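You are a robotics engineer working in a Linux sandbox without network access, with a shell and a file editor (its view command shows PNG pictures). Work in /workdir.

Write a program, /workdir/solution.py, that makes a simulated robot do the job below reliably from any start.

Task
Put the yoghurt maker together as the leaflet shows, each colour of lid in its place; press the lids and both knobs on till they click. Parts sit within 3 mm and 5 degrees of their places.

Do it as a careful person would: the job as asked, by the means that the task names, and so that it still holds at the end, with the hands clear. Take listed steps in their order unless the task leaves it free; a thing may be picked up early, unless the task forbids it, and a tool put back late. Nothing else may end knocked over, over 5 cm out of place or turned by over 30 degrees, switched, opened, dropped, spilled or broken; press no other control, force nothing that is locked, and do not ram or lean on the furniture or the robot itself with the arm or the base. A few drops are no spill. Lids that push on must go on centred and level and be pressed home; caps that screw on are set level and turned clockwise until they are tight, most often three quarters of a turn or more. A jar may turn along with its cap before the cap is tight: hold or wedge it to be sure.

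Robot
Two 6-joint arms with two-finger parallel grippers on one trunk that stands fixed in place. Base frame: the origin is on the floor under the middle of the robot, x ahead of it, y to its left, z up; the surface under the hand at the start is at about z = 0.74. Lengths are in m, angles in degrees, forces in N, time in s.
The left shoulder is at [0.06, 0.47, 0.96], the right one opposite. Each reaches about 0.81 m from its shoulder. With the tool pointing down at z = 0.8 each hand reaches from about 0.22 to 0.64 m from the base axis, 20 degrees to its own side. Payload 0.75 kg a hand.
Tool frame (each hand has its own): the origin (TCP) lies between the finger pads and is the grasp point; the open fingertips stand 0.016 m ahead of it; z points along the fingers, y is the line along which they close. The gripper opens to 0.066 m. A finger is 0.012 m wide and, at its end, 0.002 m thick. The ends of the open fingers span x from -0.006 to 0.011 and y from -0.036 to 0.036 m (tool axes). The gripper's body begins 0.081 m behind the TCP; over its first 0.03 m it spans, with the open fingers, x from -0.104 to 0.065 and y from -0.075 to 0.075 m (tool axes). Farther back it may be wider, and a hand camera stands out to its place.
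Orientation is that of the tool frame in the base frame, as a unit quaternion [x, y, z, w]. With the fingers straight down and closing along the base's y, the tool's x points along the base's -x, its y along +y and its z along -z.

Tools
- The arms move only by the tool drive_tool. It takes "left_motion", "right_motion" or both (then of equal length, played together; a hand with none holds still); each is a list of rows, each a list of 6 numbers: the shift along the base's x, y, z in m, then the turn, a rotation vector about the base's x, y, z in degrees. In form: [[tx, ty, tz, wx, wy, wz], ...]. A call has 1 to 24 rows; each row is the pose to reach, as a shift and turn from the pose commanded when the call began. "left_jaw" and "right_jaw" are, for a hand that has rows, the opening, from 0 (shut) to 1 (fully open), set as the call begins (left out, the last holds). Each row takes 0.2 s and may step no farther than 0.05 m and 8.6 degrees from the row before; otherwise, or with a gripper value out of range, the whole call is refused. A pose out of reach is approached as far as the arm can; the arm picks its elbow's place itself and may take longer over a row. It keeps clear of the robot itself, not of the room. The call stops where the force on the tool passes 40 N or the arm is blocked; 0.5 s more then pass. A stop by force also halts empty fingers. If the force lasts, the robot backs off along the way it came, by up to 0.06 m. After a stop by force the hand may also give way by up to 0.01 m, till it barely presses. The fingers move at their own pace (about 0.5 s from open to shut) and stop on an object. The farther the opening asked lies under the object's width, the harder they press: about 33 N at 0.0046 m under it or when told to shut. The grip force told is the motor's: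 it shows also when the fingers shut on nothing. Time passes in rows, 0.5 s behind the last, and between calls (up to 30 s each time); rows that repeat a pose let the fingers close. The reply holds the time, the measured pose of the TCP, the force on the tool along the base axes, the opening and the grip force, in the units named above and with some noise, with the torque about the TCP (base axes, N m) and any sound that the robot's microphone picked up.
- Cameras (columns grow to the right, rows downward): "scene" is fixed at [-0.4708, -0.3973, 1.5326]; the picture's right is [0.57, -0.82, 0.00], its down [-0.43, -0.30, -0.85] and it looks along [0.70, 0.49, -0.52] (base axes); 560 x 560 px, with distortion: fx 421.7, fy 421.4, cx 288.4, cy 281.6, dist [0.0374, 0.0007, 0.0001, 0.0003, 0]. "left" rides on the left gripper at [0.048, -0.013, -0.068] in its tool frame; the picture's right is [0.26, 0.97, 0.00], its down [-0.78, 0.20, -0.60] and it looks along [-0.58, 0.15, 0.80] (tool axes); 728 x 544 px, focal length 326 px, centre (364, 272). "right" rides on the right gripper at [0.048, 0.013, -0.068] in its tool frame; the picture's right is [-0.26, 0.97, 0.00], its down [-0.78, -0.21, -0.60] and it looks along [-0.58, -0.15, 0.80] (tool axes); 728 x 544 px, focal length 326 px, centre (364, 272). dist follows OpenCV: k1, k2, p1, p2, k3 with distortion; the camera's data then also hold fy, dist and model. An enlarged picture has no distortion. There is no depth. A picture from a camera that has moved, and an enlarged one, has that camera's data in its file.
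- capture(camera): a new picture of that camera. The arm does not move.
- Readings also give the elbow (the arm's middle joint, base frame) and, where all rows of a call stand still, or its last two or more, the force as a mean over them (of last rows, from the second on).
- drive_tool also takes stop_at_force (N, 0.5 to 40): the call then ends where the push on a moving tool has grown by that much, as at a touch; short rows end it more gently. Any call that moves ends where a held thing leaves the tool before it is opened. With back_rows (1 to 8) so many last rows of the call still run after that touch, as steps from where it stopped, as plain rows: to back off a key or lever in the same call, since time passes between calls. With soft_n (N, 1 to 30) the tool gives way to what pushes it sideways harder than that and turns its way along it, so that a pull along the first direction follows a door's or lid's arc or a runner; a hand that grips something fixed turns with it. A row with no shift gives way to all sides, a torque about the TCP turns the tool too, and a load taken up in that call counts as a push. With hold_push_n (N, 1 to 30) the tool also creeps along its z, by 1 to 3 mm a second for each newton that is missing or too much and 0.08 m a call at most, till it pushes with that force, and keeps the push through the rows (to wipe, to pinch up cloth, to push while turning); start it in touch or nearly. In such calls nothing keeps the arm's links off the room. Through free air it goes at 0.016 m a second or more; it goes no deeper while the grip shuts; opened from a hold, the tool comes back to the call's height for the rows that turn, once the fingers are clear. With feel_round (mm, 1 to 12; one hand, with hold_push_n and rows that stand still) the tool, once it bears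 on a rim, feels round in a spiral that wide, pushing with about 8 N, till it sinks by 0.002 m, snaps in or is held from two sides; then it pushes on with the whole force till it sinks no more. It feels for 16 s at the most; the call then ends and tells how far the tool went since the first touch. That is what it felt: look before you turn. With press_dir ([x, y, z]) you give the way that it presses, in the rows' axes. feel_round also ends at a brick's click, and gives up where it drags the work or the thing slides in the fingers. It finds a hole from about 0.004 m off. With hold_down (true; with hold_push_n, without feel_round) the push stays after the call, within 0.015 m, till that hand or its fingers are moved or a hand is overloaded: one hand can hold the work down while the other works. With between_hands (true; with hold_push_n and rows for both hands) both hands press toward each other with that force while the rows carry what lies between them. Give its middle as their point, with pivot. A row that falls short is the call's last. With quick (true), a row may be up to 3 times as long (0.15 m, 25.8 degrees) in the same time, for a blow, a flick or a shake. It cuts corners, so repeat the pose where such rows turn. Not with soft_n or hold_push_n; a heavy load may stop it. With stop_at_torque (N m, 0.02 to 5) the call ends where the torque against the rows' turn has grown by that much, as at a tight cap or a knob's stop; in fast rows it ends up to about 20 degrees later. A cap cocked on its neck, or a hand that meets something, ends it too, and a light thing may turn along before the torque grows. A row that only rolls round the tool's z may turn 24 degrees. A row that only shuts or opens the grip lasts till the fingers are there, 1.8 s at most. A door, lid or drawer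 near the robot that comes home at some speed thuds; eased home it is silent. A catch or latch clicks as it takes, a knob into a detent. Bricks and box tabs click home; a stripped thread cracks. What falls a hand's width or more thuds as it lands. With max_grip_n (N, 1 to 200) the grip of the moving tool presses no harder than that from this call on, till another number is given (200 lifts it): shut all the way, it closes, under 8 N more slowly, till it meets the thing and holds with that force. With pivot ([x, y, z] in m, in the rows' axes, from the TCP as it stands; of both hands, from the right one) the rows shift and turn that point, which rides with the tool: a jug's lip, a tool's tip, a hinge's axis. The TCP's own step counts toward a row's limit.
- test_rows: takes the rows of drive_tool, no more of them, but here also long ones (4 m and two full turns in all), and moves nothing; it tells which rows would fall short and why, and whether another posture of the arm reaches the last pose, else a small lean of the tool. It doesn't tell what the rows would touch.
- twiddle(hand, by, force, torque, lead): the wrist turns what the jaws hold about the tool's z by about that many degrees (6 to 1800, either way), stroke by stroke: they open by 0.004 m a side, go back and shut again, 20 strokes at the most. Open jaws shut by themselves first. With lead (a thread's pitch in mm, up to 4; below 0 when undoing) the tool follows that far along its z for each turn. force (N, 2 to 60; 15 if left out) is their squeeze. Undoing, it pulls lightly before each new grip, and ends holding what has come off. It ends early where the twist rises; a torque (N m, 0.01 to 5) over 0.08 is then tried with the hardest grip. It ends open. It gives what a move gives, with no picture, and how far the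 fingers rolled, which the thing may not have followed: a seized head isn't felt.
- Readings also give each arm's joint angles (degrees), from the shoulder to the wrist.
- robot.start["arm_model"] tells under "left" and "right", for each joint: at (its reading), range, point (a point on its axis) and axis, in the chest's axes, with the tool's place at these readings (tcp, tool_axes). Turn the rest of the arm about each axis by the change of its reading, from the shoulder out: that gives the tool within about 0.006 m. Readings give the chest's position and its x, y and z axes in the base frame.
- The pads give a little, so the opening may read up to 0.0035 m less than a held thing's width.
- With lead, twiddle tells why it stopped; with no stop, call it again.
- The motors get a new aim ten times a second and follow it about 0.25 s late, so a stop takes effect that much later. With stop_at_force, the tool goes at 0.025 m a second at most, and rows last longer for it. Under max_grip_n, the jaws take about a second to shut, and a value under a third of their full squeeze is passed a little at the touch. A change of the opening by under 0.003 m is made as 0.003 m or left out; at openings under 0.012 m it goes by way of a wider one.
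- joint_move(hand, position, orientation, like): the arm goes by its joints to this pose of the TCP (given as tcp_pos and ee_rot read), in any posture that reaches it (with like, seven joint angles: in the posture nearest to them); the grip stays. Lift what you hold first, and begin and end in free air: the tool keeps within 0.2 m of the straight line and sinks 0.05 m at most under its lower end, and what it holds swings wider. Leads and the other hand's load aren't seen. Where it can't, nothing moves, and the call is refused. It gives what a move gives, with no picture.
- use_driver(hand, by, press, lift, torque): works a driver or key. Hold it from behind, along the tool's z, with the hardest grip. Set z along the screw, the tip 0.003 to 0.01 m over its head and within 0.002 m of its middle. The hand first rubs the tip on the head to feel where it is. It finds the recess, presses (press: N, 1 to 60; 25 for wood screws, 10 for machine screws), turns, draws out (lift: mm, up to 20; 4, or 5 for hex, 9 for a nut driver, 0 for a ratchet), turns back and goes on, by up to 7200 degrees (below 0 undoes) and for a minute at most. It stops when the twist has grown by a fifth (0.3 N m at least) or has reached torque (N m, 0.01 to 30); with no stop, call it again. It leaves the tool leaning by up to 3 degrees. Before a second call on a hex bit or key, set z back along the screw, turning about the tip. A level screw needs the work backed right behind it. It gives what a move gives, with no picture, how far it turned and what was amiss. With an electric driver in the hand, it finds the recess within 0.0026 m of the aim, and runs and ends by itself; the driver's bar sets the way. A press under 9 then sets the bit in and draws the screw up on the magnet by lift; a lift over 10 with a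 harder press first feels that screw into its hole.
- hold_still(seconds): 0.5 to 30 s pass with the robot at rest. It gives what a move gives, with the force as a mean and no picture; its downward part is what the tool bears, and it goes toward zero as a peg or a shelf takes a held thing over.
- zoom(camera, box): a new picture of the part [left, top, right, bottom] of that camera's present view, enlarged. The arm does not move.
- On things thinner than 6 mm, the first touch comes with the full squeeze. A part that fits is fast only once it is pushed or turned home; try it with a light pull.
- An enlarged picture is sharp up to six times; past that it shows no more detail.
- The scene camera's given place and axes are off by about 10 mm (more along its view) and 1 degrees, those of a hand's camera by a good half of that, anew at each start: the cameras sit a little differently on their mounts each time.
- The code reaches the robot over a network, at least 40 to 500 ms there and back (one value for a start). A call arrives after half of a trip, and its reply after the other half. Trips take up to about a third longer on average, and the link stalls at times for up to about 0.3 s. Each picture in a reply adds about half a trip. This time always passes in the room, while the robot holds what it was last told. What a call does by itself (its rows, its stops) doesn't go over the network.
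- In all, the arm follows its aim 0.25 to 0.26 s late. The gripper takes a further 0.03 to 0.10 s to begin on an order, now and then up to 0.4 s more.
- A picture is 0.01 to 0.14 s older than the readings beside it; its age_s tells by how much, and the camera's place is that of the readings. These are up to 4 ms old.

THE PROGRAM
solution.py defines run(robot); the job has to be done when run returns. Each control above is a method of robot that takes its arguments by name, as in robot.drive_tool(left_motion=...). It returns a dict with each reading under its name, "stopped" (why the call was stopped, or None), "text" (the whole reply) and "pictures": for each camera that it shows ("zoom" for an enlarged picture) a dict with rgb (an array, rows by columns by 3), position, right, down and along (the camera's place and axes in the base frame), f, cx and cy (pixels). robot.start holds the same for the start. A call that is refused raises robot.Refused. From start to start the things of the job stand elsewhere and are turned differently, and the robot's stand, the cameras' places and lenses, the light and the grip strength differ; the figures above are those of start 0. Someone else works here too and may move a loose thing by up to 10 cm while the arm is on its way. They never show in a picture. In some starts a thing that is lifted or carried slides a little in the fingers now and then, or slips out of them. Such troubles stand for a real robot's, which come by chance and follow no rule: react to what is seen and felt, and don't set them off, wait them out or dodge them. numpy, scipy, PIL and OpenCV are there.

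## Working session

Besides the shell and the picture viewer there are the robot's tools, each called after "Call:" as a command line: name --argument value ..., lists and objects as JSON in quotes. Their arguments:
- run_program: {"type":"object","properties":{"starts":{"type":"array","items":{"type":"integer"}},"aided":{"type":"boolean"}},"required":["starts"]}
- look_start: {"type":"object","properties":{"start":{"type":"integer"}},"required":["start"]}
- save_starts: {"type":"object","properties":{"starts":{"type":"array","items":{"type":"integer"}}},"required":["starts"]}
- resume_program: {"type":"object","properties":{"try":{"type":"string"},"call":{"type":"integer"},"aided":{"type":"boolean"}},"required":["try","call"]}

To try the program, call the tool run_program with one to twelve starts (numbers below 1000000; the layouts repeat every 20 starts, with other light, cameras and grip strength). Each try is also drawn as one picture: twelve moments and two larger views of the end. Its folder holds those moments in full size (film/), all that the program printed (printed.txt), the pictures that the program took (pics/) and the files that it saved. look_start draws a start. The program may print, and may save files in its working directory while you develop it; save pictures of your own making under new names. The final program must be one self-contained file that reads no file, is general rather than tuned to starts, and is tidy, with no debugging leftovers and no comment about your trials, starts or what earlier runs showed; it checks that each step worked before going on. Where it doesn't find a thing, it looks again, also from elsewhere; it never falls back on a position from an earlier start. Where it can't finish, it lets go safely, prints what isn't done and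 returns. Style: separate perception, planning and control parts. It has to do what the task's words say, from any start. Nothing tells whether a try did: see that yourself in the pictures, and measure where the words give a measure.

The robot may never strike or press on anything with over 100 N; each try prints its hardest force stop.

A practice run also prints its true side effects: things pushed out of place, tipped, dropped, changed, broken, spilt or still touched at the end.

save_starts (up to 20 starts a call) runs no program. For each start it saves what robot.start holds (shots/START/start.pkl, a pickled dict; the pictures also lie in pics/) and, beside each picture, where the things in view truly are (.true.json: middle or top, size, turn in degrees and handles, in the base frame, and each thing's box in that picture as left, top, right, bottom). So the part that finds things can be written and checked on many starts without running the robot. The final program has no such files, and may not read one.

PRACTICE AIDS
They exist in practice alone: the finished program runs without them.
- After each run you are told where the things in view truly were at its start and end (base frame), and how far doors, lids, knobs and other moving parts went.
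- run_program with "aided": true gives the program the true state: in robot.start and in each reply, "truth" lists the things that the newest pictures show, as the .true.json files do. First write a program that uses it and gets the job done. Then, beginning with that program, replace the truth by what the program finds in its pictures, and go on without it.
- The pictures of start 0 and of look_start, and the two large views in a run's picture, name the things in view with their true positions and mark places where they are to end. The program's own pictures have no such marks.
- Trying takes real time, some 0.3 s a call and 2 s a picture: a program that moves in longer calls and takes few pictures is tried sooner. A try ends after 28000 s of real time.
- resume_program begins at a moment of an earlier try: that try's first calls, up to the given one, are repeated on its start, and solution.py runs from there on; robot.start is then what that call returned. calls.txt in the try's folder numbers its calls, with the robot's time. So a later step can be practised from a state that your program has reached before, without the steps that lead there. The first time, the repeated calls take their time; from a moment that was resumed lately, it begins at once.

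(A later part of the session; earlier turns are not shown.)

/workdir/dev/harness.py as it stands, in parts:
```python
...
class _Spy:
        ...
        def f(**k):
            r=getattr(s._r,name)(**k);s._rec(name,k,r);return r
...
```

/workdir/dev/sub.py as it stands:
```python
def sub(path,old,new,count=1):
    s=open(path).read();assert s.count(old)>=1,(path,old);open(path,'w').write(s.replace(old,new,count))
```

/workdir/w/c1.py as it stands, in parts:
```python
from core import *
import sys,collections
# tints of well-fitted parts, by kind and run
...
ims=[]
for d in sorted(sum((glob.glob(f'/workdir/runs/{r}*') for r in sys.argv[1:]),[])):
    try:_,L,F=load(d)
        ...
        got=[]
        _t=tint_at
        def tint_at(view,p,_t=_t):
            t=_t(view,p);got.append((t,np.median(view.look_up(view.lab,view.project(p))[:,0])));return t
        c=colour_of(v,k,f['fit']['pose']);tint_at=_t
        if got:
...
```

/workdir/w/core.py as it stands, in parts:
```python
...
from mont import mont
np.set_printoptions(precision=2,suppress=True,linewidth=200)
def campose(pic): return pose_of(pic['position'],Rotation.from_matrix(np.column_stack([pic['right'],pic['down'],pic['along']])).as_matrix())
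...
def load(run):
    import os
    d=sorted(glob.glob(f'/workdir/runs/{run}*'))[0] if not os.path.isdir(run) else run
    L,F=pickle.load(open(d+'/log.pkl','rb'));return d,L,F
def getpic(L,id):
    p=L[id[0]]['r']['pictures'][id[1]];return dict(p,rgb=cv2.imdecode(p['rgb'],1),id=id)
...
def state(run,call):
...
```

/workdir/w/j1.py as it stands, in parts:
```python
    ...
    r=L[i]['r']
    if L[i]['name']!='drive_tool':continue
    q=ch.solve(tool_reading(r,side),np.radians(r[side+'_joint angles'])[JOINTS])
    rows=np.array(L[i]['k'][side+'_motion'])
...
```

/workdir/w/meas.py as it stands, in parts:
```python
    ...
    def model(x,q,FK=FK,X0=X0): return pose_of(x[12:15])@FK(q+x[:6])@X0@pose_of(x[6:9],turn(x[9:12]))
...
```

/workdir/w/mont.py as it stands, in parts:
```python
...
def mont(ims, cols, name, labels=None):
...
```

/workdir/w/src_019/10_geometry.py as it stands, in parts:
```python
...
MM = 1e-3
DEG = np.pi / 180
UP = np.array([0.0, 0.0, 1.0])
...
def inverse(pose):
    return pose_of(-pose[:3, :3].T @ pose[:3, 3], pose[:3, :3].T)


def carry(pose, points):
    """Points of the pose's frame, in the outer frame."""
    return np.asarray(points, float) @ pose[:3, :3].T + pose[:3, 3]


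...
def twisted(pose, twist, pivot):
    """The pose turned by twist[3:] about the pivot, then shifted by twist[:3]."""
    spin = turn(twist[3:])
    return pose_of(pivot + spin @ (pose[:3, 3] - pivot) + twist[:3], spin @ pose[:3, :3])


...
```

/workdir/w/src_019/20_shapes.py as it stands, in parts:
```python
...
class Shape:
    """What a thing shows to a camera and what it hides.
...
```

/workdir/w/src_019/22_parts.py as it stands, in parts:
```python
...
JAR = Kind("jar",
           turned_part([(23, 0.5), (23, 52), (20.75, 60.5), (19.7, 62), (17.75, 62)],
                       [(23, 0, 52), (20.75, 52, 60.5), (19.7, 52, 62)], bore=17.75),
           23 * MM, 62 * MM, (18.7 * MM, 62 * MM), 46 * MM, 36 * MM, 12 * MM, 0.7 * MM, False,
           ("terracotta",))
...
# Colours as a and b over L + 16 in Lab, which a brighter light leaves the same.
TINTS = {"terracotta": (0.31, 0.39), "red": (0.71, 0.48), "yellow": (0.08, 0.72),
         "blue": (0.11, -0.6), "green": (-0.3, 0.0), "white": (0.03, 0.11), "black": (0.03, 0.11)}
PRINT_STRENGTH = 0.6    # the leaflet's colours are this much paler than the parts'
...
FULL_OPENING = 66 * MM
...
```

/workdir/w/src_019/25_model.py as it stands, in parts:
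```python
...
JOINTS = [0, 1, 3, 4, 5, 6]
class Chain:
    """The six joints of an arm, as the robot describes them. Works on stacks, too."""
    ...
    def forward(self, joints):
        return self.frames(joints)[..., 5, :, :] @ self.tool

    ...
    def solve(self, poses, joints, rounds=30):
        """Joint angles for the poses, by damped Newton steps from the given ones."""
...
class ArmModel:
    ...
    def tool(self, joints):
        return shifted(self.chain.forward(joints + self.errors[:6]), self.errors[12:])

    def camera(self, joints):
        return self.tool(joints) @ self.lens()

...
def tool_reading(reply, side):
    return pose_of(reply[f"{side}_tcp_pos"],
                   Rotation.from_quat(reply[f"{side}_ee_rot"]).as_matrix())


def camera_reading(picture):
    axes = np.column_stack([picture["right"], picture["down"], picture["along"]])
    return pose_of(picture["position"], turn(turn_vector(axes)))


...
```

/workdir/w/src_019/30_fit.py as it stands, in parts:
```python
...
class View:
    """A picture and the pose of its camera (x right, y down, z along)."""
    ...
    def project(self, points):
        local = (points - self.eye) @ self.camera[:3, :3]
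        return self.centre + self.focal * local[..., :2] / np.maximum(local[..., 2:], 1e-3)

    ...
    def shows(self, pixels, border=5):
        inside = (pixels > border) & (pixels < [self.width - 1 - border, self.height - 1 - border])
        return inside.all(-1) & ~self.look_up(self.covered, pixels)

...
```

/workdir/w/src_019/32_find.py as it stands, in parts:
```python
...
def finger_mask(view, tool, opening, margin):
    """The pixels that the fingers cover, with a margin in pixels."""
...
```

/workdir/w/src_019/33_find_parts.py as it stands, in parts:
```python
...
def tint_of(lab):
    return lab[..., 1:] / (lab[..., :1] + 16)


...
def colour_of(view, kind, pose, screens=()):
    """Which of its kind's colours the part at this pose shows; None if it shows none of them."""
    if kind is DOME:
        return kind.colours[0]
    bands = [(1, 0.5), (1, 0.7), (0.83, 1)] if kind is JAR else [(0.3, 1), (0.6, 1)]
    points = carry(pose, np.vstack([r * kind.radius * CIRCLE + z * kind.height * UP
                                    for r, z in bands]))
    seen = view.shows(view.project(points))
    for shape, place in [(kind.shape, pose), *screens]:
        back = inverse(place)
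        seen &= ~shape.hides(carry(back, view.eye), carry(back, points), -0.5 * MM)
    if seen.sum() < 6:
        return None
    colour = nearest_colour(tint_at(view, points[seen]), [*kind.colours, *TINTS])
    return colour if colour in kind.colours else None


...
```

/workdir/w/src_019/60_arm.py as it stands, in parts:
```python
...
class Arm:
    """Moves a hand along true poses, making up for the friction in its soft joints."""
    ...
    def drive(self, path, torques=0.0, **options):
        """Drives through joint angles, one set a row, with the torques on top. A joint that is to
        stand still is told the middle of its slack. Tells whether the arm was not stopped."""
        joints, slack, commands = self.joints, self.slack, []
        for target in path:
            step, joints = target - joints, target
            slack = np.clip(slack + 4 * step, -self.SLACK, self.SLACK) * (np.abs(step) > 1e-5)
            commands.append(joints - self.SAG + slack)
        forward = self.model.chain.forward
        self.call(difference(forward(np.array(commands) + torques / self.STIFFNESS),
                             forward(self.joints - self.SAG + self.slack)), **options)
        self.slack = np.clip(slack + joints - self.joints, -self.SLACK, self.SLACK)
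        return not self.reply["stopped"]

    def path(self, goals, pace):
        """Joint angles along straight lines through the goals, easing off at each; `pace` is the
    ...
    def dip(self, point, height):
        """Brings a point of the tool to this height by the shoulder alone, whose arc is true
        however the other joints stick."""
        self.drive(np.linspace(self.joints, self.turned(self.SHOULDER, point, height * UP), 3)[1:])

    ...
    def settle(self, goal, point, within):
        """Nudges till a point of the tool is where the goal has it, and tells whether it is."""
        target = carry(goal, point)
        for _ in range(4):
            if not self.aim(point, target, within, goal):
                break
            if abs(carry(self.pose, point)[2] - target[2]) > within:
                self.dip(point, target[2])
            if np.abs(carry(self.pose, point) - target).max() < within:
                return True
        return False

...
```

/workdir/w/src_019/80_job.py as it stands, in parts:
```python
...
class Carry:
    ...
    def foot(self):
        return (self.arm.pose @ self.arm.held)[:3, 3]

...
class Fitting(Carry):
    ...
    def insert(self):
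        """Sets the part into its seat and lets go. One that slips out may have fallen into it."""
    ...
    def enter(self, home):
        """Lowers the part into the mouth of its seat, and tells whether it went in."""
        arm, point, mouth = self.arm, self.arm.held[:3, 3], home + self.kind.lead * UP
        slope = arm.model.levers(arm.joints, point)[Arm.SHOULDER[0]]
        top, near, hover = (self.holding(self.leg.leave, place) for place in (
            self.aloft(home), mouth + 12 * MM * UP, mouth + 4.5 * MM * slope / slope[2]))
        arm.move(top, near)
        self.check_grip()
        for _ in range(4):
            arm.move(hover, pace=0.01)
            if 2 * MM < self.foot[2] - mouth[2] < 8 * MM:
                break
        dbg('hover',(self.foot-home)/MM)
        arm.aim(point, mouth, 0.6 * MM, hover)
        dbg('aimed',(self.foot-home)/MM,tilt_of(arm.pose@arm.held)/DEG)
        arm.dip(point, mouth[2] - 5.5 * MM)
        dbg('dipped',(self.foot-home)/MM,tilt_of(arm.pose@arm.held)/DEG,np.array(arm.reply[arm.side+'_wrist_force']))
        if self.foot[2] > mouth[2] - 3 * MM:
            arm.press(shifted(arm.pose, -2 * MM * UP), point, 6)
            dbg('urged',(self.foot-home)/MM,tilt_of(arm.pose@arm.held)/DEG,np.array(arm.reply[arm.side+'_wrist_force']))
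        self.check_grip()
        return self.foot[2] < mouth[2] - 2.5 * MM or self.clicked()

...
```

```bash
cd /workdir && python3 - <<'E'
s=open('w/c1.py').read()
s=s.replace("import sys,collections","import sys,collections,core").replace("        _t=tint_at\n        def tint_at(view,p,_t=_t):","        _t=tint_at\n        def spy(view,p,_t=_t):").replace("        c=colour_of(v,k,f['fit']['pose']);tint_at=_t","        core.tint_at=spy;c=colour_of(v,k,f['fit']['pose'])")
open('w/c1.py','w').write(s)
E
rm -f w/a.png; python3 w/c1.py 018 019
```

```text
018_start1 green 2 -0.33..-0.31,-0.01..0.01 L43 | terracotta 15 0.19..0.31,0.32..0.45 L36 | blue 4 0.06..0.12,-0.62..-0.37 L35 | red 3 0.71..0.87,0.48..0.62 L36 | white 2 0.01..0.01,0.14..0.15 L76 | yellow 5 0.04..0.07,0.72..0.80 L59 | black 2 0.00..0.02,0.11..0.18 L26
018_start11 green 3 -0.37..-0.30,-0.01..0.02 L37 | terracotta 22 0.19..0.35,0.32..0.53 L43 | jar? 1 0.15..0.15,0.26..0.26 L54 | blue 5 0.05..0.11,-0.64..-0.37 L38 | red 4 0.69..0.90,0.46..0.65 L44 | white 3 -0.01..0.03,0.13..0.22 L80 | yellow 6 0.03..0.09,0.72..0.81 L68
018_start12 green 3 -0.35..-0.25,0.00..0.05 L32 | terracotta 22 0.21..0.38,0.32..0.55 L42 | jar? 2 0.09..0.14,0.21..0.23 L47 | blue 5 0.08..0.13,-0.66..-0.36 L39 | red 4 0.72..0.92,0.47..0.67 L44 | white 2 0.03..0.05,0.15..0.15 L78 | yellow 6 0.09..0.15,0.72..0.81 L69 | black 2 0.06..0.07,0.14..0.15 L14
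018_start5 green 2 -0.35..-0.33,0.00..0.01 L36 | terracotta 16 0.16..0.31,0.29..0.54 L36 | blue 4 0.06..0.10,-0.61..-0.45 L35 | red 5 0.74..0.88,0.49..0.67 L34 | white 2 0.01..0.01,0.15..0.16 L71 | yellow 5 0.05..0.09,0.70..0.80 L62 | black 2 0.01..0.01,0.11..0.12 L31
018_start6 green 2 -0.36..-0.35,-0.01..0.01 L35 | terracotta 18 0.22..0.33,0.36..0.50 L39 | jar? 1 0.10..0.10,0.23..0.23 L39 | blue 4 0.07..0.11,-0.63..-0.46 L34 | red 5 0.77..0.90,0.52..0.69 L34 | white 2 -0.01..0.00,0.14..0.16 L69 | yellow 5 0.03..0.10,0.67..0.81 L64 | black 2 -0.01..-0.00,0.11..0.11 L30
018_start7 green 3 -0.36..-0.31,-0.05..0.00 L41 | terracotta 23 0.19..0.39,0.28..0.52 L42 | blue 5 0.08..0.12,-0.65..-0.46 L32 | red 4 0.85..0.94,0.59..0.69 L39 | white 3 0.04..0.05,0.13..0.18 L73 | yellow 6 0.04..0.10,0.72..0.81 L67 | black 2 0.04..0.04,0.09..0.10 L22
018_start8 green 2 -0.29..-0.22,0.00..0.02 L44 | terracotta 18 0.19..0.36,0.28..0.50 L39 | jar? 1 0.11..0.11,0.20..0.20 L52 | blue 4 0.09..0.12,-0.60..-0.44 L36 | red 5 0.71..0.91,0.45..0.69 L32 | white 2 0.04..0.05,0.15..0.16 L80 | yellow 4 0.10..0.10,0.72..0.77 L65 | black 3 0.04..0.07,0.10..0.17 L15
018_start9 green 3 -0.32..-0.29,0.02..0.06 L35 | terracotta 22 0.16..0.39,0.29..0.53 L43 | blue 6 0.08..0.12,-0.59..-0.51 L35 | red 5 0.74..0.88,0.52..0.66 L42 | white 3 0.04..0.05,0.16..0.25 L68 | yellow 6 0.10..0.11,0.74..0.81 L67 | black 2 0.05..0.05,0.14..0.15 L21
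019_start13 terracotta 18 0.24..0.36,0.32..0.48 L40 | black 2 0.08..0.08,0.14..0.16 L28
019_start14 green 3 -0.37..-0.34,0.01..0.02 L34 | terracotta 24 0.24..0.43,0.31..0.54 L40 | jar? 1 0.13..0.13,0.22..0.22 L35 | blue 6 0.10..0.13,-0.65..-0.56 L37 | red 4 0.85..0.96,0.59..0.70 L44 | white 3 -0.01..0.08,0.16..0.22 L76 | yellow 6 0.08..0.16,0.75..0.81 L71 | black 1 0.07..0.07,0.13..0.13 L16
019_start15 green 2 -0.26..-0.20,-0.11..-0.08 L44 | terracotta 17 0.18..0.31,0.24..0.49 L39 | jar? 8 0.05..0.19,0.10..0.24 L40 | blue 3 0.14..0.20,-0.76..-0.56 L34 | red 4 0.64..0.79,0.33..0.49 L40 | white 2 -0.00..-0.00,0.03..0.04 L73 | yellow 4 0.00..0.00,0.53..0.74 L63 | black 2 0.01..0.01,-0.01..-0.01 L29
019_start16 green 2 -0.31..-0.31,0.00..0.00 L55 | terracotta 19 0.20..0.38,0.30..0.53 L50 | blue 4 0.07..0.11,-0.58..-0.35 L48 | red 3 0.71..0.89,0.46..0.64 L52 | white 2 0.03..0.04,0.15..0.16 L87 | yellow 4 0.07..0.14,0.68..0.78 L77 | black 2 0.05..0.05,0.11..0.12 L40
019_start17 green 2 -0.32..-0.25,-0.09..-0.07 L46 | terracotta 22 0.22..0.32,0.26..0.42 L45 | blue 3 0.14..0.15,-0.65..-0.60 L40 | red 1 0.86..0.86,0.58..0.58 L39 | white 2 0.02..0.04,0.08..0.08 L80 | yellow 4 0.05..0.07,0.63..0.77 L71 | black 2 0.03..0.03,0.05..0.05 L24
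019_start18 green 2 -0.32..-0.32,-0.02..-0.01 L45 | terracotta 17 0.23..0.34,0.32..0.50 L47 | jar? 1 0.11..0.11,0.19..0.19 L49 | blue 4 0.08..0.13,-0.64..-0.39 L43 | red 5 0.79..0.88,0.51..0.63 L42 | white 2 0.02..0.03,0.13..0.15 L82 | yellow 5 0.02..0.08,0.69..0.76 L74 | black 2 0.04..0.04,0.09..0.10 L35
019_start19 green 2 -0.33..-0.31,0.02..0.03 L40 | terracotta 19 0.20..0.37,0.32..0.57 L41 | jar? 2 0.11..0.12,0.21..0.26 L36 | blue 5 0.06..0.10,-0.60..-0.33 L34 | red 4 0.74..0.90,0.51..0.67 L40 | white 3 0.04..0.07,0.18..0.27 L58 | yellow 5 0.09..0.18,0.74..0.82 L59 | black 2 0.03..0.04,0.14..0.14 L31
```

View /workdir/w/a.png

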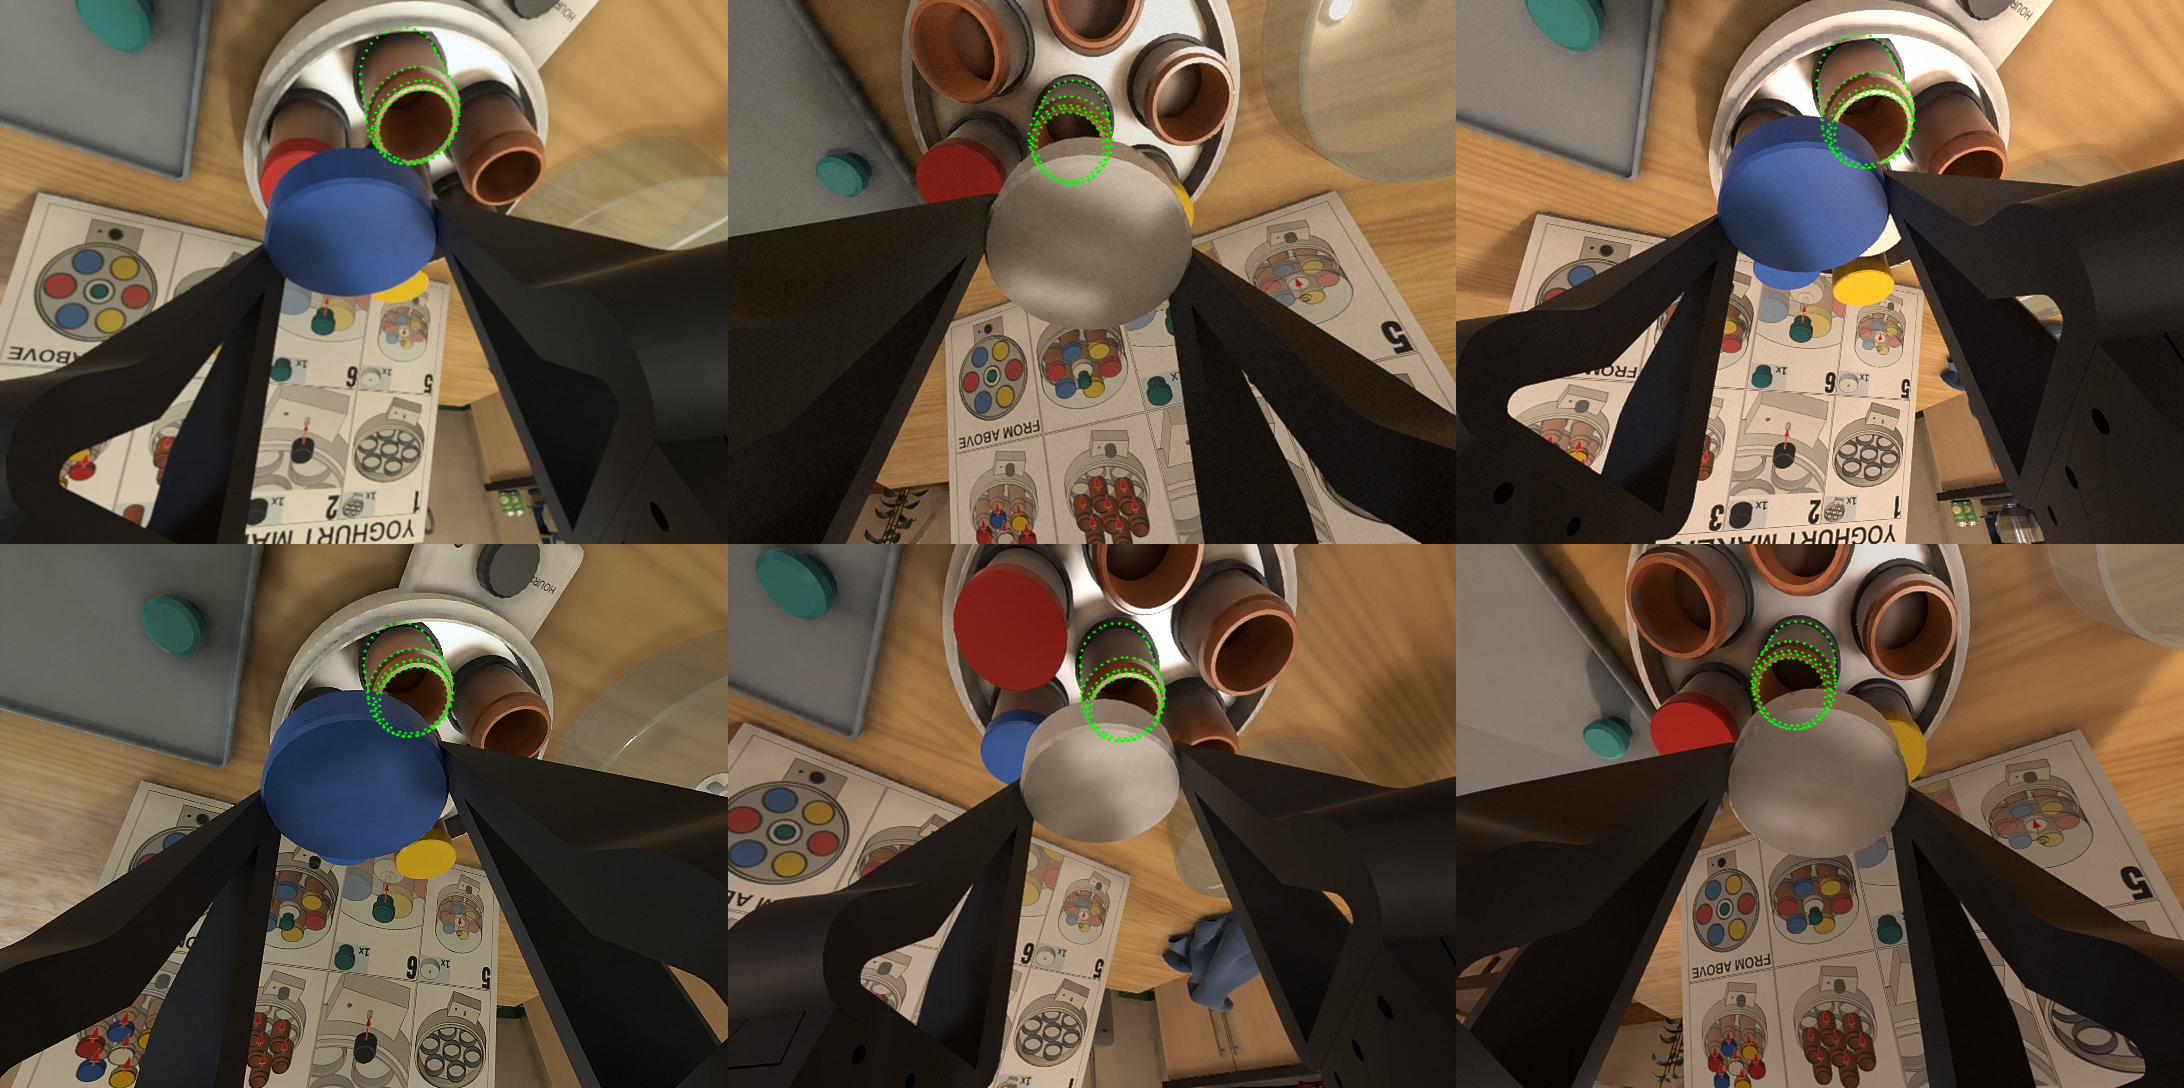

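```bash
cd /workdir && python3 - <<'E'
import sys;sys.path.insert(0,'dev')
from sub import sub
sub('src/33_find_parts.py','bands = [(1, 0.5), (1, 0.7), (0.83, 1)] if kind is JAR else [(0.3, 1), (0.6, 1)]','bands = [(0.81, 1), (0.77, 0.9), (0.77, 0.8)] if kind is JAR else [(0.3, 1), (0.6, 1)]')
E
python3 w/c1.py 018 019 | grep -o "^[^ ]*\|terracotta [^|]*\|jar? [^|]*" | paste -sd' ' | sed 's/ 01/\n01/g'
cat > w/sl1.py <<'E'
from core import *
import sys
# dataset of commanded joint paths (relative) and what the joints did
data=[]
for d in sorted(sum((glob.glob(f'/workdir/runs/{r}*') for r in sys.argv[1:]),[])):
    try:_,L,F=load(d)
    except Exception:continue
    for side in('left','right'):
        ch=Chain(L[0]['r'],side);seq=[]
        Q=lambda r:ch.solve(tool_reading(r,side),np.radians(r[side+'_joint angles'])[JOINTS])
        C=None;last=L[0]['r']
        for i,e in enumerate(L[1:],1):
            r=e['r']
            if e['name']!='drive_tool':continue
            if side+'_motion' in e['k']:
                q0=Q(last);q1=Q(r)
                if C is None:C=ch.forward(q0-Arm.SAG)
                rows=np.array(e['k'][side+'_motion'])*np.repeat([1,DEG],3)
                P=np.array([twisted(C,t,C[:3,3]) for t in rows]);c=ch.solve(C,q0);cs=[c]
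                for p in P:cs.append(ch.solve(p,cs[-1]))
                odd=bool(r['stopped']) or 'reach' in r['text']
                seq.append(dict(i=i,q0=q0,q1=q1,cs=np.array(cs),odd=odd,jaw=side+'_jaw' in e['k'],z=ch.forward(q1)[2,3]))
                C=None if odd else P[-1]
            last=r
        data.append((d.split('/')[-1],side,seq))
    del L,F
pickle.dump(data,open('w/slack.pkl','wb'))
E
python3 w/sl1.py 018 019; ls -la w/slack.pkl
```

```text
018_start1 terracotta 15 0.31..0.39,0.44..0.54 L29 
018_start11 terracotta 23 0.24..0.43,0.38..0.60 L35 
018_start12 terracotta 21 0.38..0.46,0.48..0.58 L34  jar? 3 0.06..0.84,0.17..0.58 L35 
018_start5 terracotta 16 0.30..0.39,0.43..0.54 L33 
018_start6 terracotta 18 0.27..0.41,0.39..0.54 L38  jar? 1 0.09..0.09,0.18..0.18 L23 
018_start7 terracotta 23 0.20..0.46,0.27..0.57 L34 
018_start8 terracotta 18 0.35..0.46,0.46..0.57 L35  jar? 1 0.07..0.07,0.17..0.17 L63 
018_start9 terracotta 21 0.33..0.45,0.40..0.58 L37  jar? 1 0.27..0.27,0.62..0.62 L55 
019_start13 terracotta 18 0.33..0.44,0.40..0.53 L38 
019_start14 terracotta 24 0.14..0.48,0.29..0.58 L36  jar? 1 0.52..0.52,0.58..0.58 L32 
019_start15 terracotta 21 0.26..0.37,0.34..0.53 L32  jar? 4 0.00..0.65,0.04..0.46 L40 
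019_start16 terracotta 18 0.29..0.46,0.45..0.60 L48  jar? 1 0.52..0.52,0.60..0.60 L43 
019_start17 terracotta 22 0.32..0.45,0.42..0.58 L40 
019_start18 terracotta 17 0.32..0.47,0.43..0.61 L41  jar? 1 0.17..0.17,0.19..0.19 L33 
019_start19 terracotta 18 0.32..0.46,0.44..0.59 L35  jar? 3 0.09..0.49,0.22..0.63 L25 
-rw-r--r-- 1 agent agent 4354882 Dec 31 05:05 w/slack.pkl
```

```bash
cd /workdir && python3 - <<'E'
import sys;sys.path.insert(0,'dev')
from sub import sub
sub('src/22_parts.py','''{"terracotta": (0.31, 0.39), "red": (0.71, 0.48), "yellow": (0.08, 0.72),
         "blue": (0.11, -0.6), "green": (-0.3, 0.0), "white": (0.03, 0.11), "black": (0.03, 0.11)}''','''{"terracotta": (0.36, 0.46), "red": (0.8, 0.55), "yellow": (0.07, 0.74),
         "blue": (0.1, -0.55), "green": (-0.3, 0.0), "white": (0.03, 0.12), "black": (0.03, 0.12)}''')
sub('w/c1.py',"c=colour_of(v,k,f['fit']['pose'])","c=colour_of(v,k,f['fit']['pose'],[(Shape(**a,scale=1),b) for a,b in f['screens']])")
E
python3 w/c1.py 018 019 | grep -o "^[^ ]*\|terracotta [^|]*\|[a-z]*? [^|]*" | paste -sd' ' | sed 's/ 01/\n01/g'
cat > w/sl2.py <<'E'
from core import *
data=pickle.load(open('w/slack.pkl','rb'))
SL,SAG=Arm.SLACK,Arm.SAG
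# true play (reading - command) after calls in which a joint moved clearly one way, by posture
rows=[]
for run,side,seq in data:
    ok=True
    for s in seq:
        if s['odd']:ok=False
        if not ok or len(s['cs'])>11 :continue
        rows.append((run,side,s))
for j in (0,1,2,3,4):
    print('joint',j)
    for run,side,seq in data[:12]:
        out=[]
        for sg in(1,-1):
            p=[(s['q1']-s['cs'][-1])[j]/DEG for r,sd,s in rows if r==run and sd==side and sg*(s['q1']-s['q0'])[j]>1*DEG and np.all(sg*np.diff(s['cs'][:,j])[-3:]>=0)]
            out.append(f'{np.mean(p):5.2f}+-{np.std(p):.2f} ({len(p)})' if p else '-')
        if j in(1,2) or run==data[0][0]:print('  ',run,side,*out)
E
python3 w/sl2.py
```

```text
018_start1 terracotta 15 0.31..0.39,0.44..0.54 L29 
018_start11 terracotta 23 0.24..0.41,0.38..0.56 L36 
018_start12 terracotta 24 0.24..0.46,0.31..0.58 L35 
018_start5 terracotta 16 0.30..0.39,0.43..0.54 L33 
018_start6 terracotta 19 0.18..0.41,0.31..0.54 L39 
018_start7 terracotta 23 0.26..0.44,0.37..0.57 L35 
018_start8 terracotta 18 0.36..0.47,0.46..0.57 L35  jar? 1 0.19..0.19,0.27..0.27 L64 
018_start9 terracotta 22 0.33..0.45,0.40..0.58 L37 
019_start13 terracotta 18 0.33..0.44,0.40..0.53 L38 
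019_start14 terracotta 25 0.37..0.52,0.46..0.58 L36 
019_start15 terracotta 22 0.26..0.37,0.34..0.53 L31  jar? 3 0.17..0.22,0.20..0.24 L51 
019_start16 terracotta 19 0.30..0.46,0.45..0.60 L46 
019_start17 terracotta 22 0.32..0.44,0.42..0.55 L41 
019_start18 terracotta 18 0.24..0.43,0.27..0.56 L42 
019_start19 terracotta 21 0.23..0.46,0.31..0.58 L36 
joint 0
   018_start1 left  0.04+-0.00 (1)  0.29+-0.03 (3)
   018_start1 right -  0.41+-0.09 (3)
joint 1
   018_start1 left  0.52+-0.16 (32)  1.91+-0.54 (17)
   018_start1 right  0.71+-0.23 (32)  2.14+-0.46 (18)
   018_start11 left  0.60+-0.24 (43)  2.28+-0.18 (20)
   018_start11 right  0.57+-0.18 (56)  1.95+-0.43 (32)
   018_start12 left  0.83+-0.18 (50)  2.45+-0.38 (26)
   018_start12 right  0.70+-0.18 (52)  2.15+-0.45 (31)
   018_start5 left  1.27+-0.36 (16)  2.36+-0.87 (12)
   018_start5 right  0.88+-0.22 (8)  2.02+-0.52 (6)
   018_start6 left  0.65+-0.21 (21)  2.14+-0.43 (10)
   018_start6 right  0.84+-0.16 (55)  2.27+-0.44 (33)
   018_start7 left  0.69+-0.19 (56)  2.13+-0.46 (32)
   018_start7 right  0.45+-0.22 (49)  2.05+-0.50 (29)
joint 2
   018_start1 left  0.31+-0.08 (6)  1.19+-0.31 (22)
   018_start1 right -0.16+-0.32 (10)  0.95+-0.24 (23)
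   018_start11 left  0.19+-0.19 (9)  1.18+-0.38 (33)
   018_start11 right  0.32+-0.42 (12)  1.26+-0.38 (37)
   018_start12 left -0.03+-0.32 (9)  1.05+-0.41 (37)
   018_start12 right  0.24+-0.29 (9)  1.05+-0.33 (40)
   018_start5 left -0.33+-0.52 (7)  0.20+-0.64 (16)
   018_start5 right  0.07+-0.38 (5)  0.92+-0.17 (6)
   018_start6 left  0.55+-0.24 (4)  1.25+-0.31 (22)
   018_start6 right  0.08+-0.36 (8)  0.89+-0.34 (54)
   018_start7 left  0.40+-0.22 (10)  1.21+-0.45 (36)
   018_start7 right  0.42+-0.13 (6)  0.99+-0.28 (34)
joint 3
   018_start1 left -0.11+-0.00 (1) -0.11+-0.13 (3)
   018_start1 right  0.95+-1.24 (2) -
joint 4
   018_start1 left -0.21+-0.22 (17)  0.05+-0.22 (21)
   018_start1 right -0.06+-0.26 (21)  0.22+-0.29 (32)
```

```bash
cd /workdir && cat > w/sl3.py <<'E'
from core import *
data=pickle.load(open('w/slack.pkl','rb'))
def ev(SL,J,G,thr):
    err=[];
    for run,side,seq in data:
        s=np.zeros(6)
        for c in seq:
            mv=np.zeros(6)
            for dc in np.diff(c['cs'],axis=0):
                t=s+dc;s=np.clip(t,-SL,SL);mv+=t-s
            did=c['q1']-c['q0']
            if len(c['cs'])<=3 and not c['odd'] and not c['jaw']:err.append(did-mv)
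            if c['odd']:s=np.zeros(6);continue
            s0=s
            s=np.clip(s+G*(mv-did),-SL,SL)
            if J is not None and len(c['cs'])<=3:
                sg=np.sign(did)*(np.abs(did)>thr)
                s=np.where(sg!=0,sg*np.maximum(sg*s,SL-J),s)
    e=np.array(err)/DEG;return np.sqrt(np.mean(np.clip(e,-1,1)**2,0)),e.mean(0),len(e)
SL=Arm.SLACK
for G in(1,.7,.4,0):
    print('G',G,'noJ',*ev(SL,None,G,0))
    for J in(.3,.15,0):
        for thr in(.1,.2):print('G',G,'J',J,thr,*ev(SL,J*DEG,G,thr*DEG))
E
sed -i 's/precision=2/precision=2/' w/core.py; python3 - <<'E'
exec(open('/workdir/w/sl3.py').read().replace("from core import *","import sys;sys.path.insert(0,'/workdir/w')\nfrom core import *\nnp.set_printoptions(precision=3)"))
E
```

```text
G 1 noJ [0.061 0.272 0.303 0.22  0.344 0.19 ] [ 0.006  0.064  0.006 -0.004 -0.039  0.006] 2256
G 1 J 0.3 0.1 [0.061 0.286 0.305 0.221 0.349 0.19 ] [ 0.006  0.041  0.004 -0.004 -0.035  0.006] 2256
G 1 J 0.3 0.2 [0.06  0.267 0.302 0.221 0.348 0.189] [ 0.006  0.055  0.003 -0.004 -0.035  0.006] 2256
G 1 J 0.15 0.1 [0.06  0.292 0.314 0.232 0.362 0.192] [ 0.006  0.033 -0.    -0.007 -0.029  0.005] 2256
G 1 J 0.15 0.2 [0.06  0.263 0.309 0.229 0.36  0.19 ] [ 0.006  0.049  0.001 -0.007 -0.029  0.005] 2256
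G 1 J 0 0.1 [0.06  0.3   0.335 0.254 0.385 0.21 ] [ 0.006  0.022 -0.004 -0.007 -0.022  0.005] 2256
G 1 J 0 0.2 [0.06  0.261 0.324 0.249 0.38  0.198] [ 0.006  0.038 -0.001 -0.006 -0.021  0.004] 2256
G 0.7 noJ [0.053 0.262 0.297 0.221 0.345 0.188] [ 0.005  0.058  0.01  -0.003 -0.026  0.005] 2256
G 0.7 J 0.3 0.1 [0.053 0.282 0.302 0.222 0.349 0.188] [ 0.005  0.042  0.005 -0.003 -0.024  0.005] 2256
G 0.7 J 0.3 0.2 [0.053 0.262 0.299 0.222 0.349 0.188] [ 0.005  0.054  0.005 -0.003 -0.024  0.005] 2256
G 0.7 J 0.15 0.1 [0.053 0.291 0.312 0.232 0.363 0.19 ] [ 0.005  0.036  0.001 -0.005 -0.022  0.005] 2256
G 0.7 J 0.15 0.2 [0.053 0.261 0.307 0.23  0.361 0.188] [ 0.005  0.05   0.003 -0.005 -0.021  0.005] 2256
G 0.7 J 0 0.1 [0.054 0.299 0.332 0.254 0.385 0.208] [ 0.005  0.027 -0.002 -0.006 -0.016  0.005] 2256
G 0.7 J 0 0.2 [0.052 0.26  0.321 0.249 0.38  0.196] [ 0.004  0.041  0.002 -0.005 -0.014  0.004] 2256
G 0.4 noJ [0.049 0.263 0.303 0.23  0.353 0.187] [ 0.004  0.05   0.012 -0.004 -0.008  0.005] 2256
G 0.4 J 0.3 0.1 [0.049 0.284 0.308 0.231 0.356 0.187] [ 0.004  0.037  0.006 -0.003 -0.009  0.005] 2256
G 0.4 J 0.3 0.2 [0.049 0.264 0.306 0.231 0.355 0.187] [ 0.004  0.047  0.008 -0.004 -0.008  0.005] 2256
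G 0.4 J 0.15 0.1 [0.049 0.294 0.316 0.236 0.367 0.19 ] [ 0.004  0.034  0.003 -0.004 -0.009  0.004] 2256
G 0.4 J 0.15 0.2 [0.049 0.264 0.312 0.234 0.365 0.188] [ 0.004  0.046  0.007 -0.004 -0.008  0.005] 2256
G 0.4 J 0 0.1 [0.05  0.303 0.335 0.256 0.388 0.208] [ 0.004  0.027  0.001 -0.005 -0.006  0.004] 2256
G 0.4 J 0 0.2 [0.049 0.265 0.326 0.251 0.383 0.196] [ 0.004  0.039  0.006 -0.005 -0.003  0.004] 2256
G 0 noJ [0.052 0.285 0.33  0.257 0.381 0.192] [ 0.004  0.043  0.018 -0.005  0.015  0.004] 2256
G 0 J 0.3 0.1 [0.052 0.303 0.329 0.258 0.383 0.192] [ 0.004  0.035  0.007 -0.005  0.014  0.004] 2256
G 0 J 0.3 0.2 [0.052 0.287 0.33  0.257 0.382 0.192] [ 0.004  0.041  0.012 -0.005  0.015  0.004] 2256
G 0 J 0.15 0.1 [0.052 0.313 0.336 0.259 0.387 0.194] [ 0.004  0.031  0.005 -0.005  0.012  0.004] 2256
G 0 J 0.15 0.2 [0.052 0.287 0.335 0.258 0.386 0.193] [ 0.004  0.041  0.011 -0.005  0.014  0.004] 2256
G 0 J 0 0.1 [0.053 0.322 0.35  0.263 0.397 0.209] [ 0.004  0.028  0.004 -0.006  0.01   0.004] 2256
G 0 J 0 0.2 [0.052 0.289 0.344 0.26  0.393 0.199] [ 0.004  0.04   0.012 -0.005  0.013  0.004] 2256
```

```bash
cd /workdir && for f in runs/01[6-9]_*/log.txt; do awk -v f=$(basename $(dirname $f)) '/=====/{n++; cur=$0} /left the tool/{sub(/.*===== /,"",cur); print f, "leg", n, substr(cur,1,50), "|", gensub(/.*(heard: [a-z]*)?.*stopped in (row [0-9]+).*/,"\\2",1), ($0 ~ /thud/ ? "thud":"")}' $f 2>/dev/null || grep -c "left the tool" $f; done; cat > w/ly1.py <<'E'
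from core import *
d,L,F=load('019_start13')
print(np.degrees(Chain(L[0]['r'],'left').limits).T)
ims=[]
for i in range(166,232):
    r=L[i]['r']
    if L[i]['name']!='capture':continue
    T=r['truth'];T=T if isinstance(T,list) else T['things']
    t=[t for t in T if t.get('tilt',0)>60]
    if t:
        side=list(r['pictures'])[0]
        if not ims:print(t[0])
        ims.append(getpic(L,(i,side))['rgb']);print(i,side,end=';')
mont(ims[:6],3,'w/a.png')
E
rm -f w/a.png; python3 w/ly1.py
```

```text
016_start0 leg 3 jar 7 right tilt 36.00 from [ 692.98 -214.32  741. | row 5 
017_start3 leg 8 jar 1 right tilt 179.98 from [ 418.66 -241.89  746 | row 6 
017_start3 leg 25 dome left tilt 179.98 from [430.15 322.57 741.01]  | row 6 
017_start4 leg 8 jar 3 right tilt 8.00 from [ 590.63 -217.67  745.1 | row 6 
018_start11 leg 26 dome left tilt 8.00 from [468.15 322.01 739.85] sp | row 6 
018_start5 leg 3 jar 2 right tilt 179.98 from [ 516.62 -274.51  745 | row 6 
018_start5 leg 6 jar 1 right tilt 28.00 from [ 516.2  -344.83  744. | row 6 
018_start5 leg 23 dome left tilt 24.00 from [480.25 315.03 739.29] s | row 5 
019_start13 leg 3 jar 2 terracotta right tilt 0.00 from [ 462.31 -22 | row 6 thud
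019_start13 leg 5 jar 2 terracotta left tilt 16.00 from [303.96 -49. | row 6 
[[-175. -104.    2. -175. -105. -175.]
 [ 175.   70.  178.  175.  126.  175.]]
{'name': 'stoneware jar', 'centre': [0.246, -0.039, 0.763], 'size': [0.046, 0.046, 0.062], 'yaw': -97.0, 'tilt': 90, 'foot_top_z': [0.733, 0.793]}
168 left;170 left;172 left;174 left;176 left;179 right;181 right;183 right;185 right;187 right;189 right;191 right;193 right;195 right;197 right;199 right;201 right;204 left;206 left;208 left;210 left;212 left;214 left;216 left;218 left;221 right;223 right;225 right;227 right;229 right;231 right;
```

View /workdir/w/a.png

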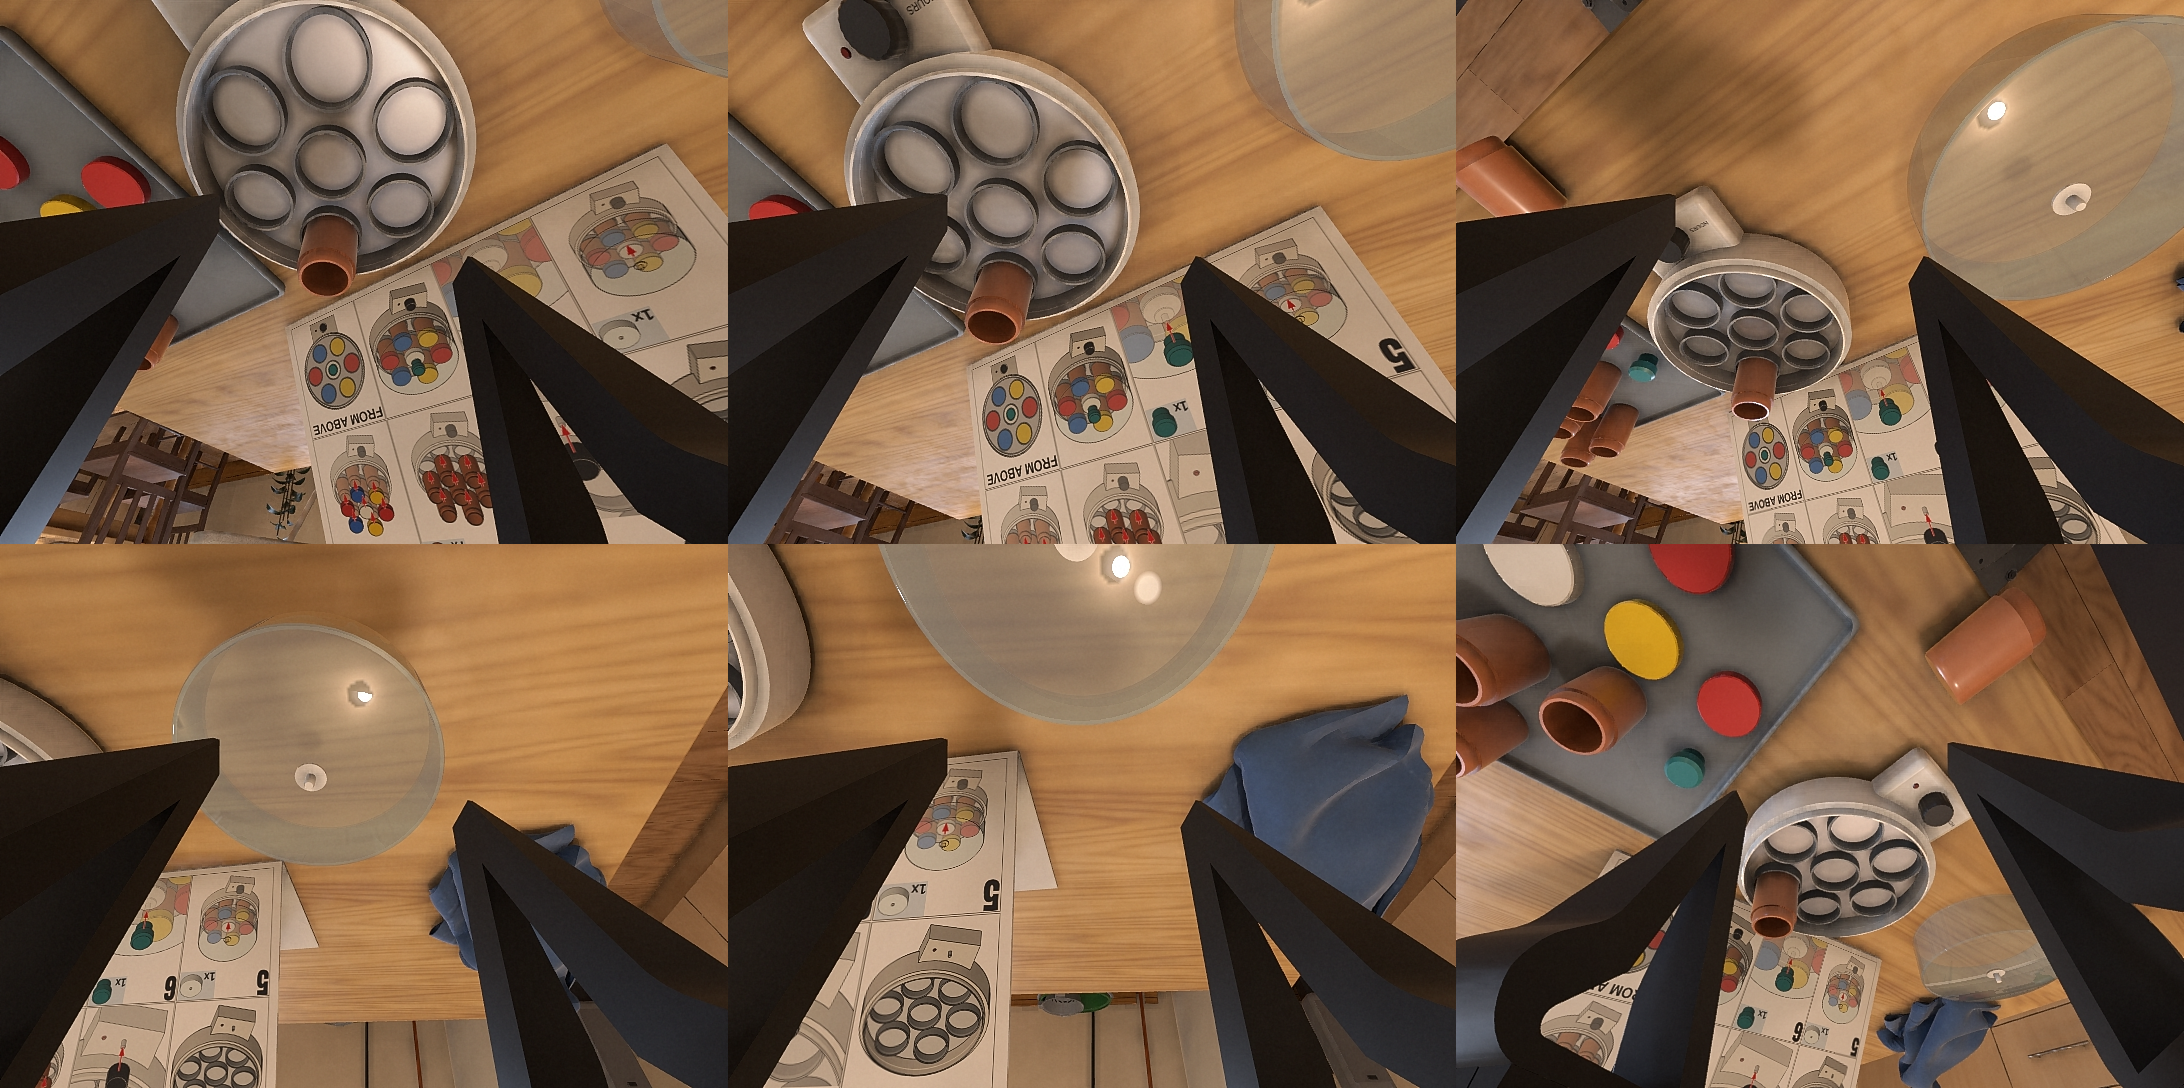

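```bash
cd /workdir && cat > /tmp/e.py <<'E'
import sys;sys.path.insert(0,'dev')
from sub import sub
f='src/60_arm.py'
sub(f,'''        self.slack = np.clip(slack + joints - self.joints, -self.SLACK, self.SLACK)
''','''        self.slack = np.clip(slack + joints - self.joints, -self.SLACK, self.SLACK) * (slack != 0)
''')
sub(f,'''            if abs(carry(self.pose, point)[2] - target[2]) > within:
                self.dip(point, target[2])
''','''            high = carry(self.pose, point)[2] - target[2]
            if abs(high) > within:
                self.dip(point, target[2])
                if carry(self.pose, point)[2] - target[2] > max(0.8 * high, 3.5 * MM):
                    break
''')
f='src/80_job.py'
sub(f,'''mouth + 12 * MM * UP, mouth + 4.5 * MM * slope / slope[2]))''','''mouth + 15 * MM * UP, mouth + 7 * MM * slope / slope[2]))''')
sub(f,'''if 2 * MM < self.foot[2] - mouth[2] < 8 * MM:''','''if 3.5 * MM < self.foot[2] - mouth[2] < 11 * MM:''')
E
python3 /tmp/e.py
cat > w/ly2.py <<'E'
from core import *
d,L,F=load('019_start13')
A=state('019_start13',231);arms={a.side:a for a in A.surveyor.arms}
views=[]
for i in list(range(168,232))+list(range(506,571)):
    if L[i]['name']!='capture':continue
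    side=list(L[i]['r']['pictures'])[0];arm=arms[side];p=getpic(L,(i,side))
    q=arm.model.chain.solve(camera_reading(p)@inverse(arm.model.mount),np.radians(L[i-1]['r'][side+'_joint angles'])[JOINTS])
    v=View(p,arm.model.camera(q));v.covered=finger_mask(v,arm.model.tool(q),FULL_OPENING,4)
    views.append((i,p,v.camera,v.covered))
pickle.dump(views,open('w/lying13.pkl','wb'))
ims=[]
for i,p,cam,cov in views[:32]:
    v=View(p,cam);v.covered=cov
    if v.shows(v.project(np.array([.246,-.04,.763])),25) and len(ims)<6:
        t=tint_of(v.lab);print(i,t[tuple(np.rint(v.project(np.array([.246,-.04,.763]))[::-1]).astype(int))],tint_at(v,np.array([[.29,.03,.74]])),tint_at(v,np.array([[.2,.03,.74]])))
        ims+=[v.rgb,np.dstack([np.clip(t[...,0]/np.maximum(t[...,1],.1)*255,0,255)]*3).astype(np.uint8)]
mont(ims,2,'w/a.png')
E
rm -f w/a.png; python3 w/ly2.py
```

```text
172 [0.36 0.46] [0.25 0.49] [0.23 0.41]
179 [0.38 0.46] [0.18 0.4 ] [0.3  0.51]
189 [0.37 0.44] [0.17 0.43] [0.36 0.44]
```

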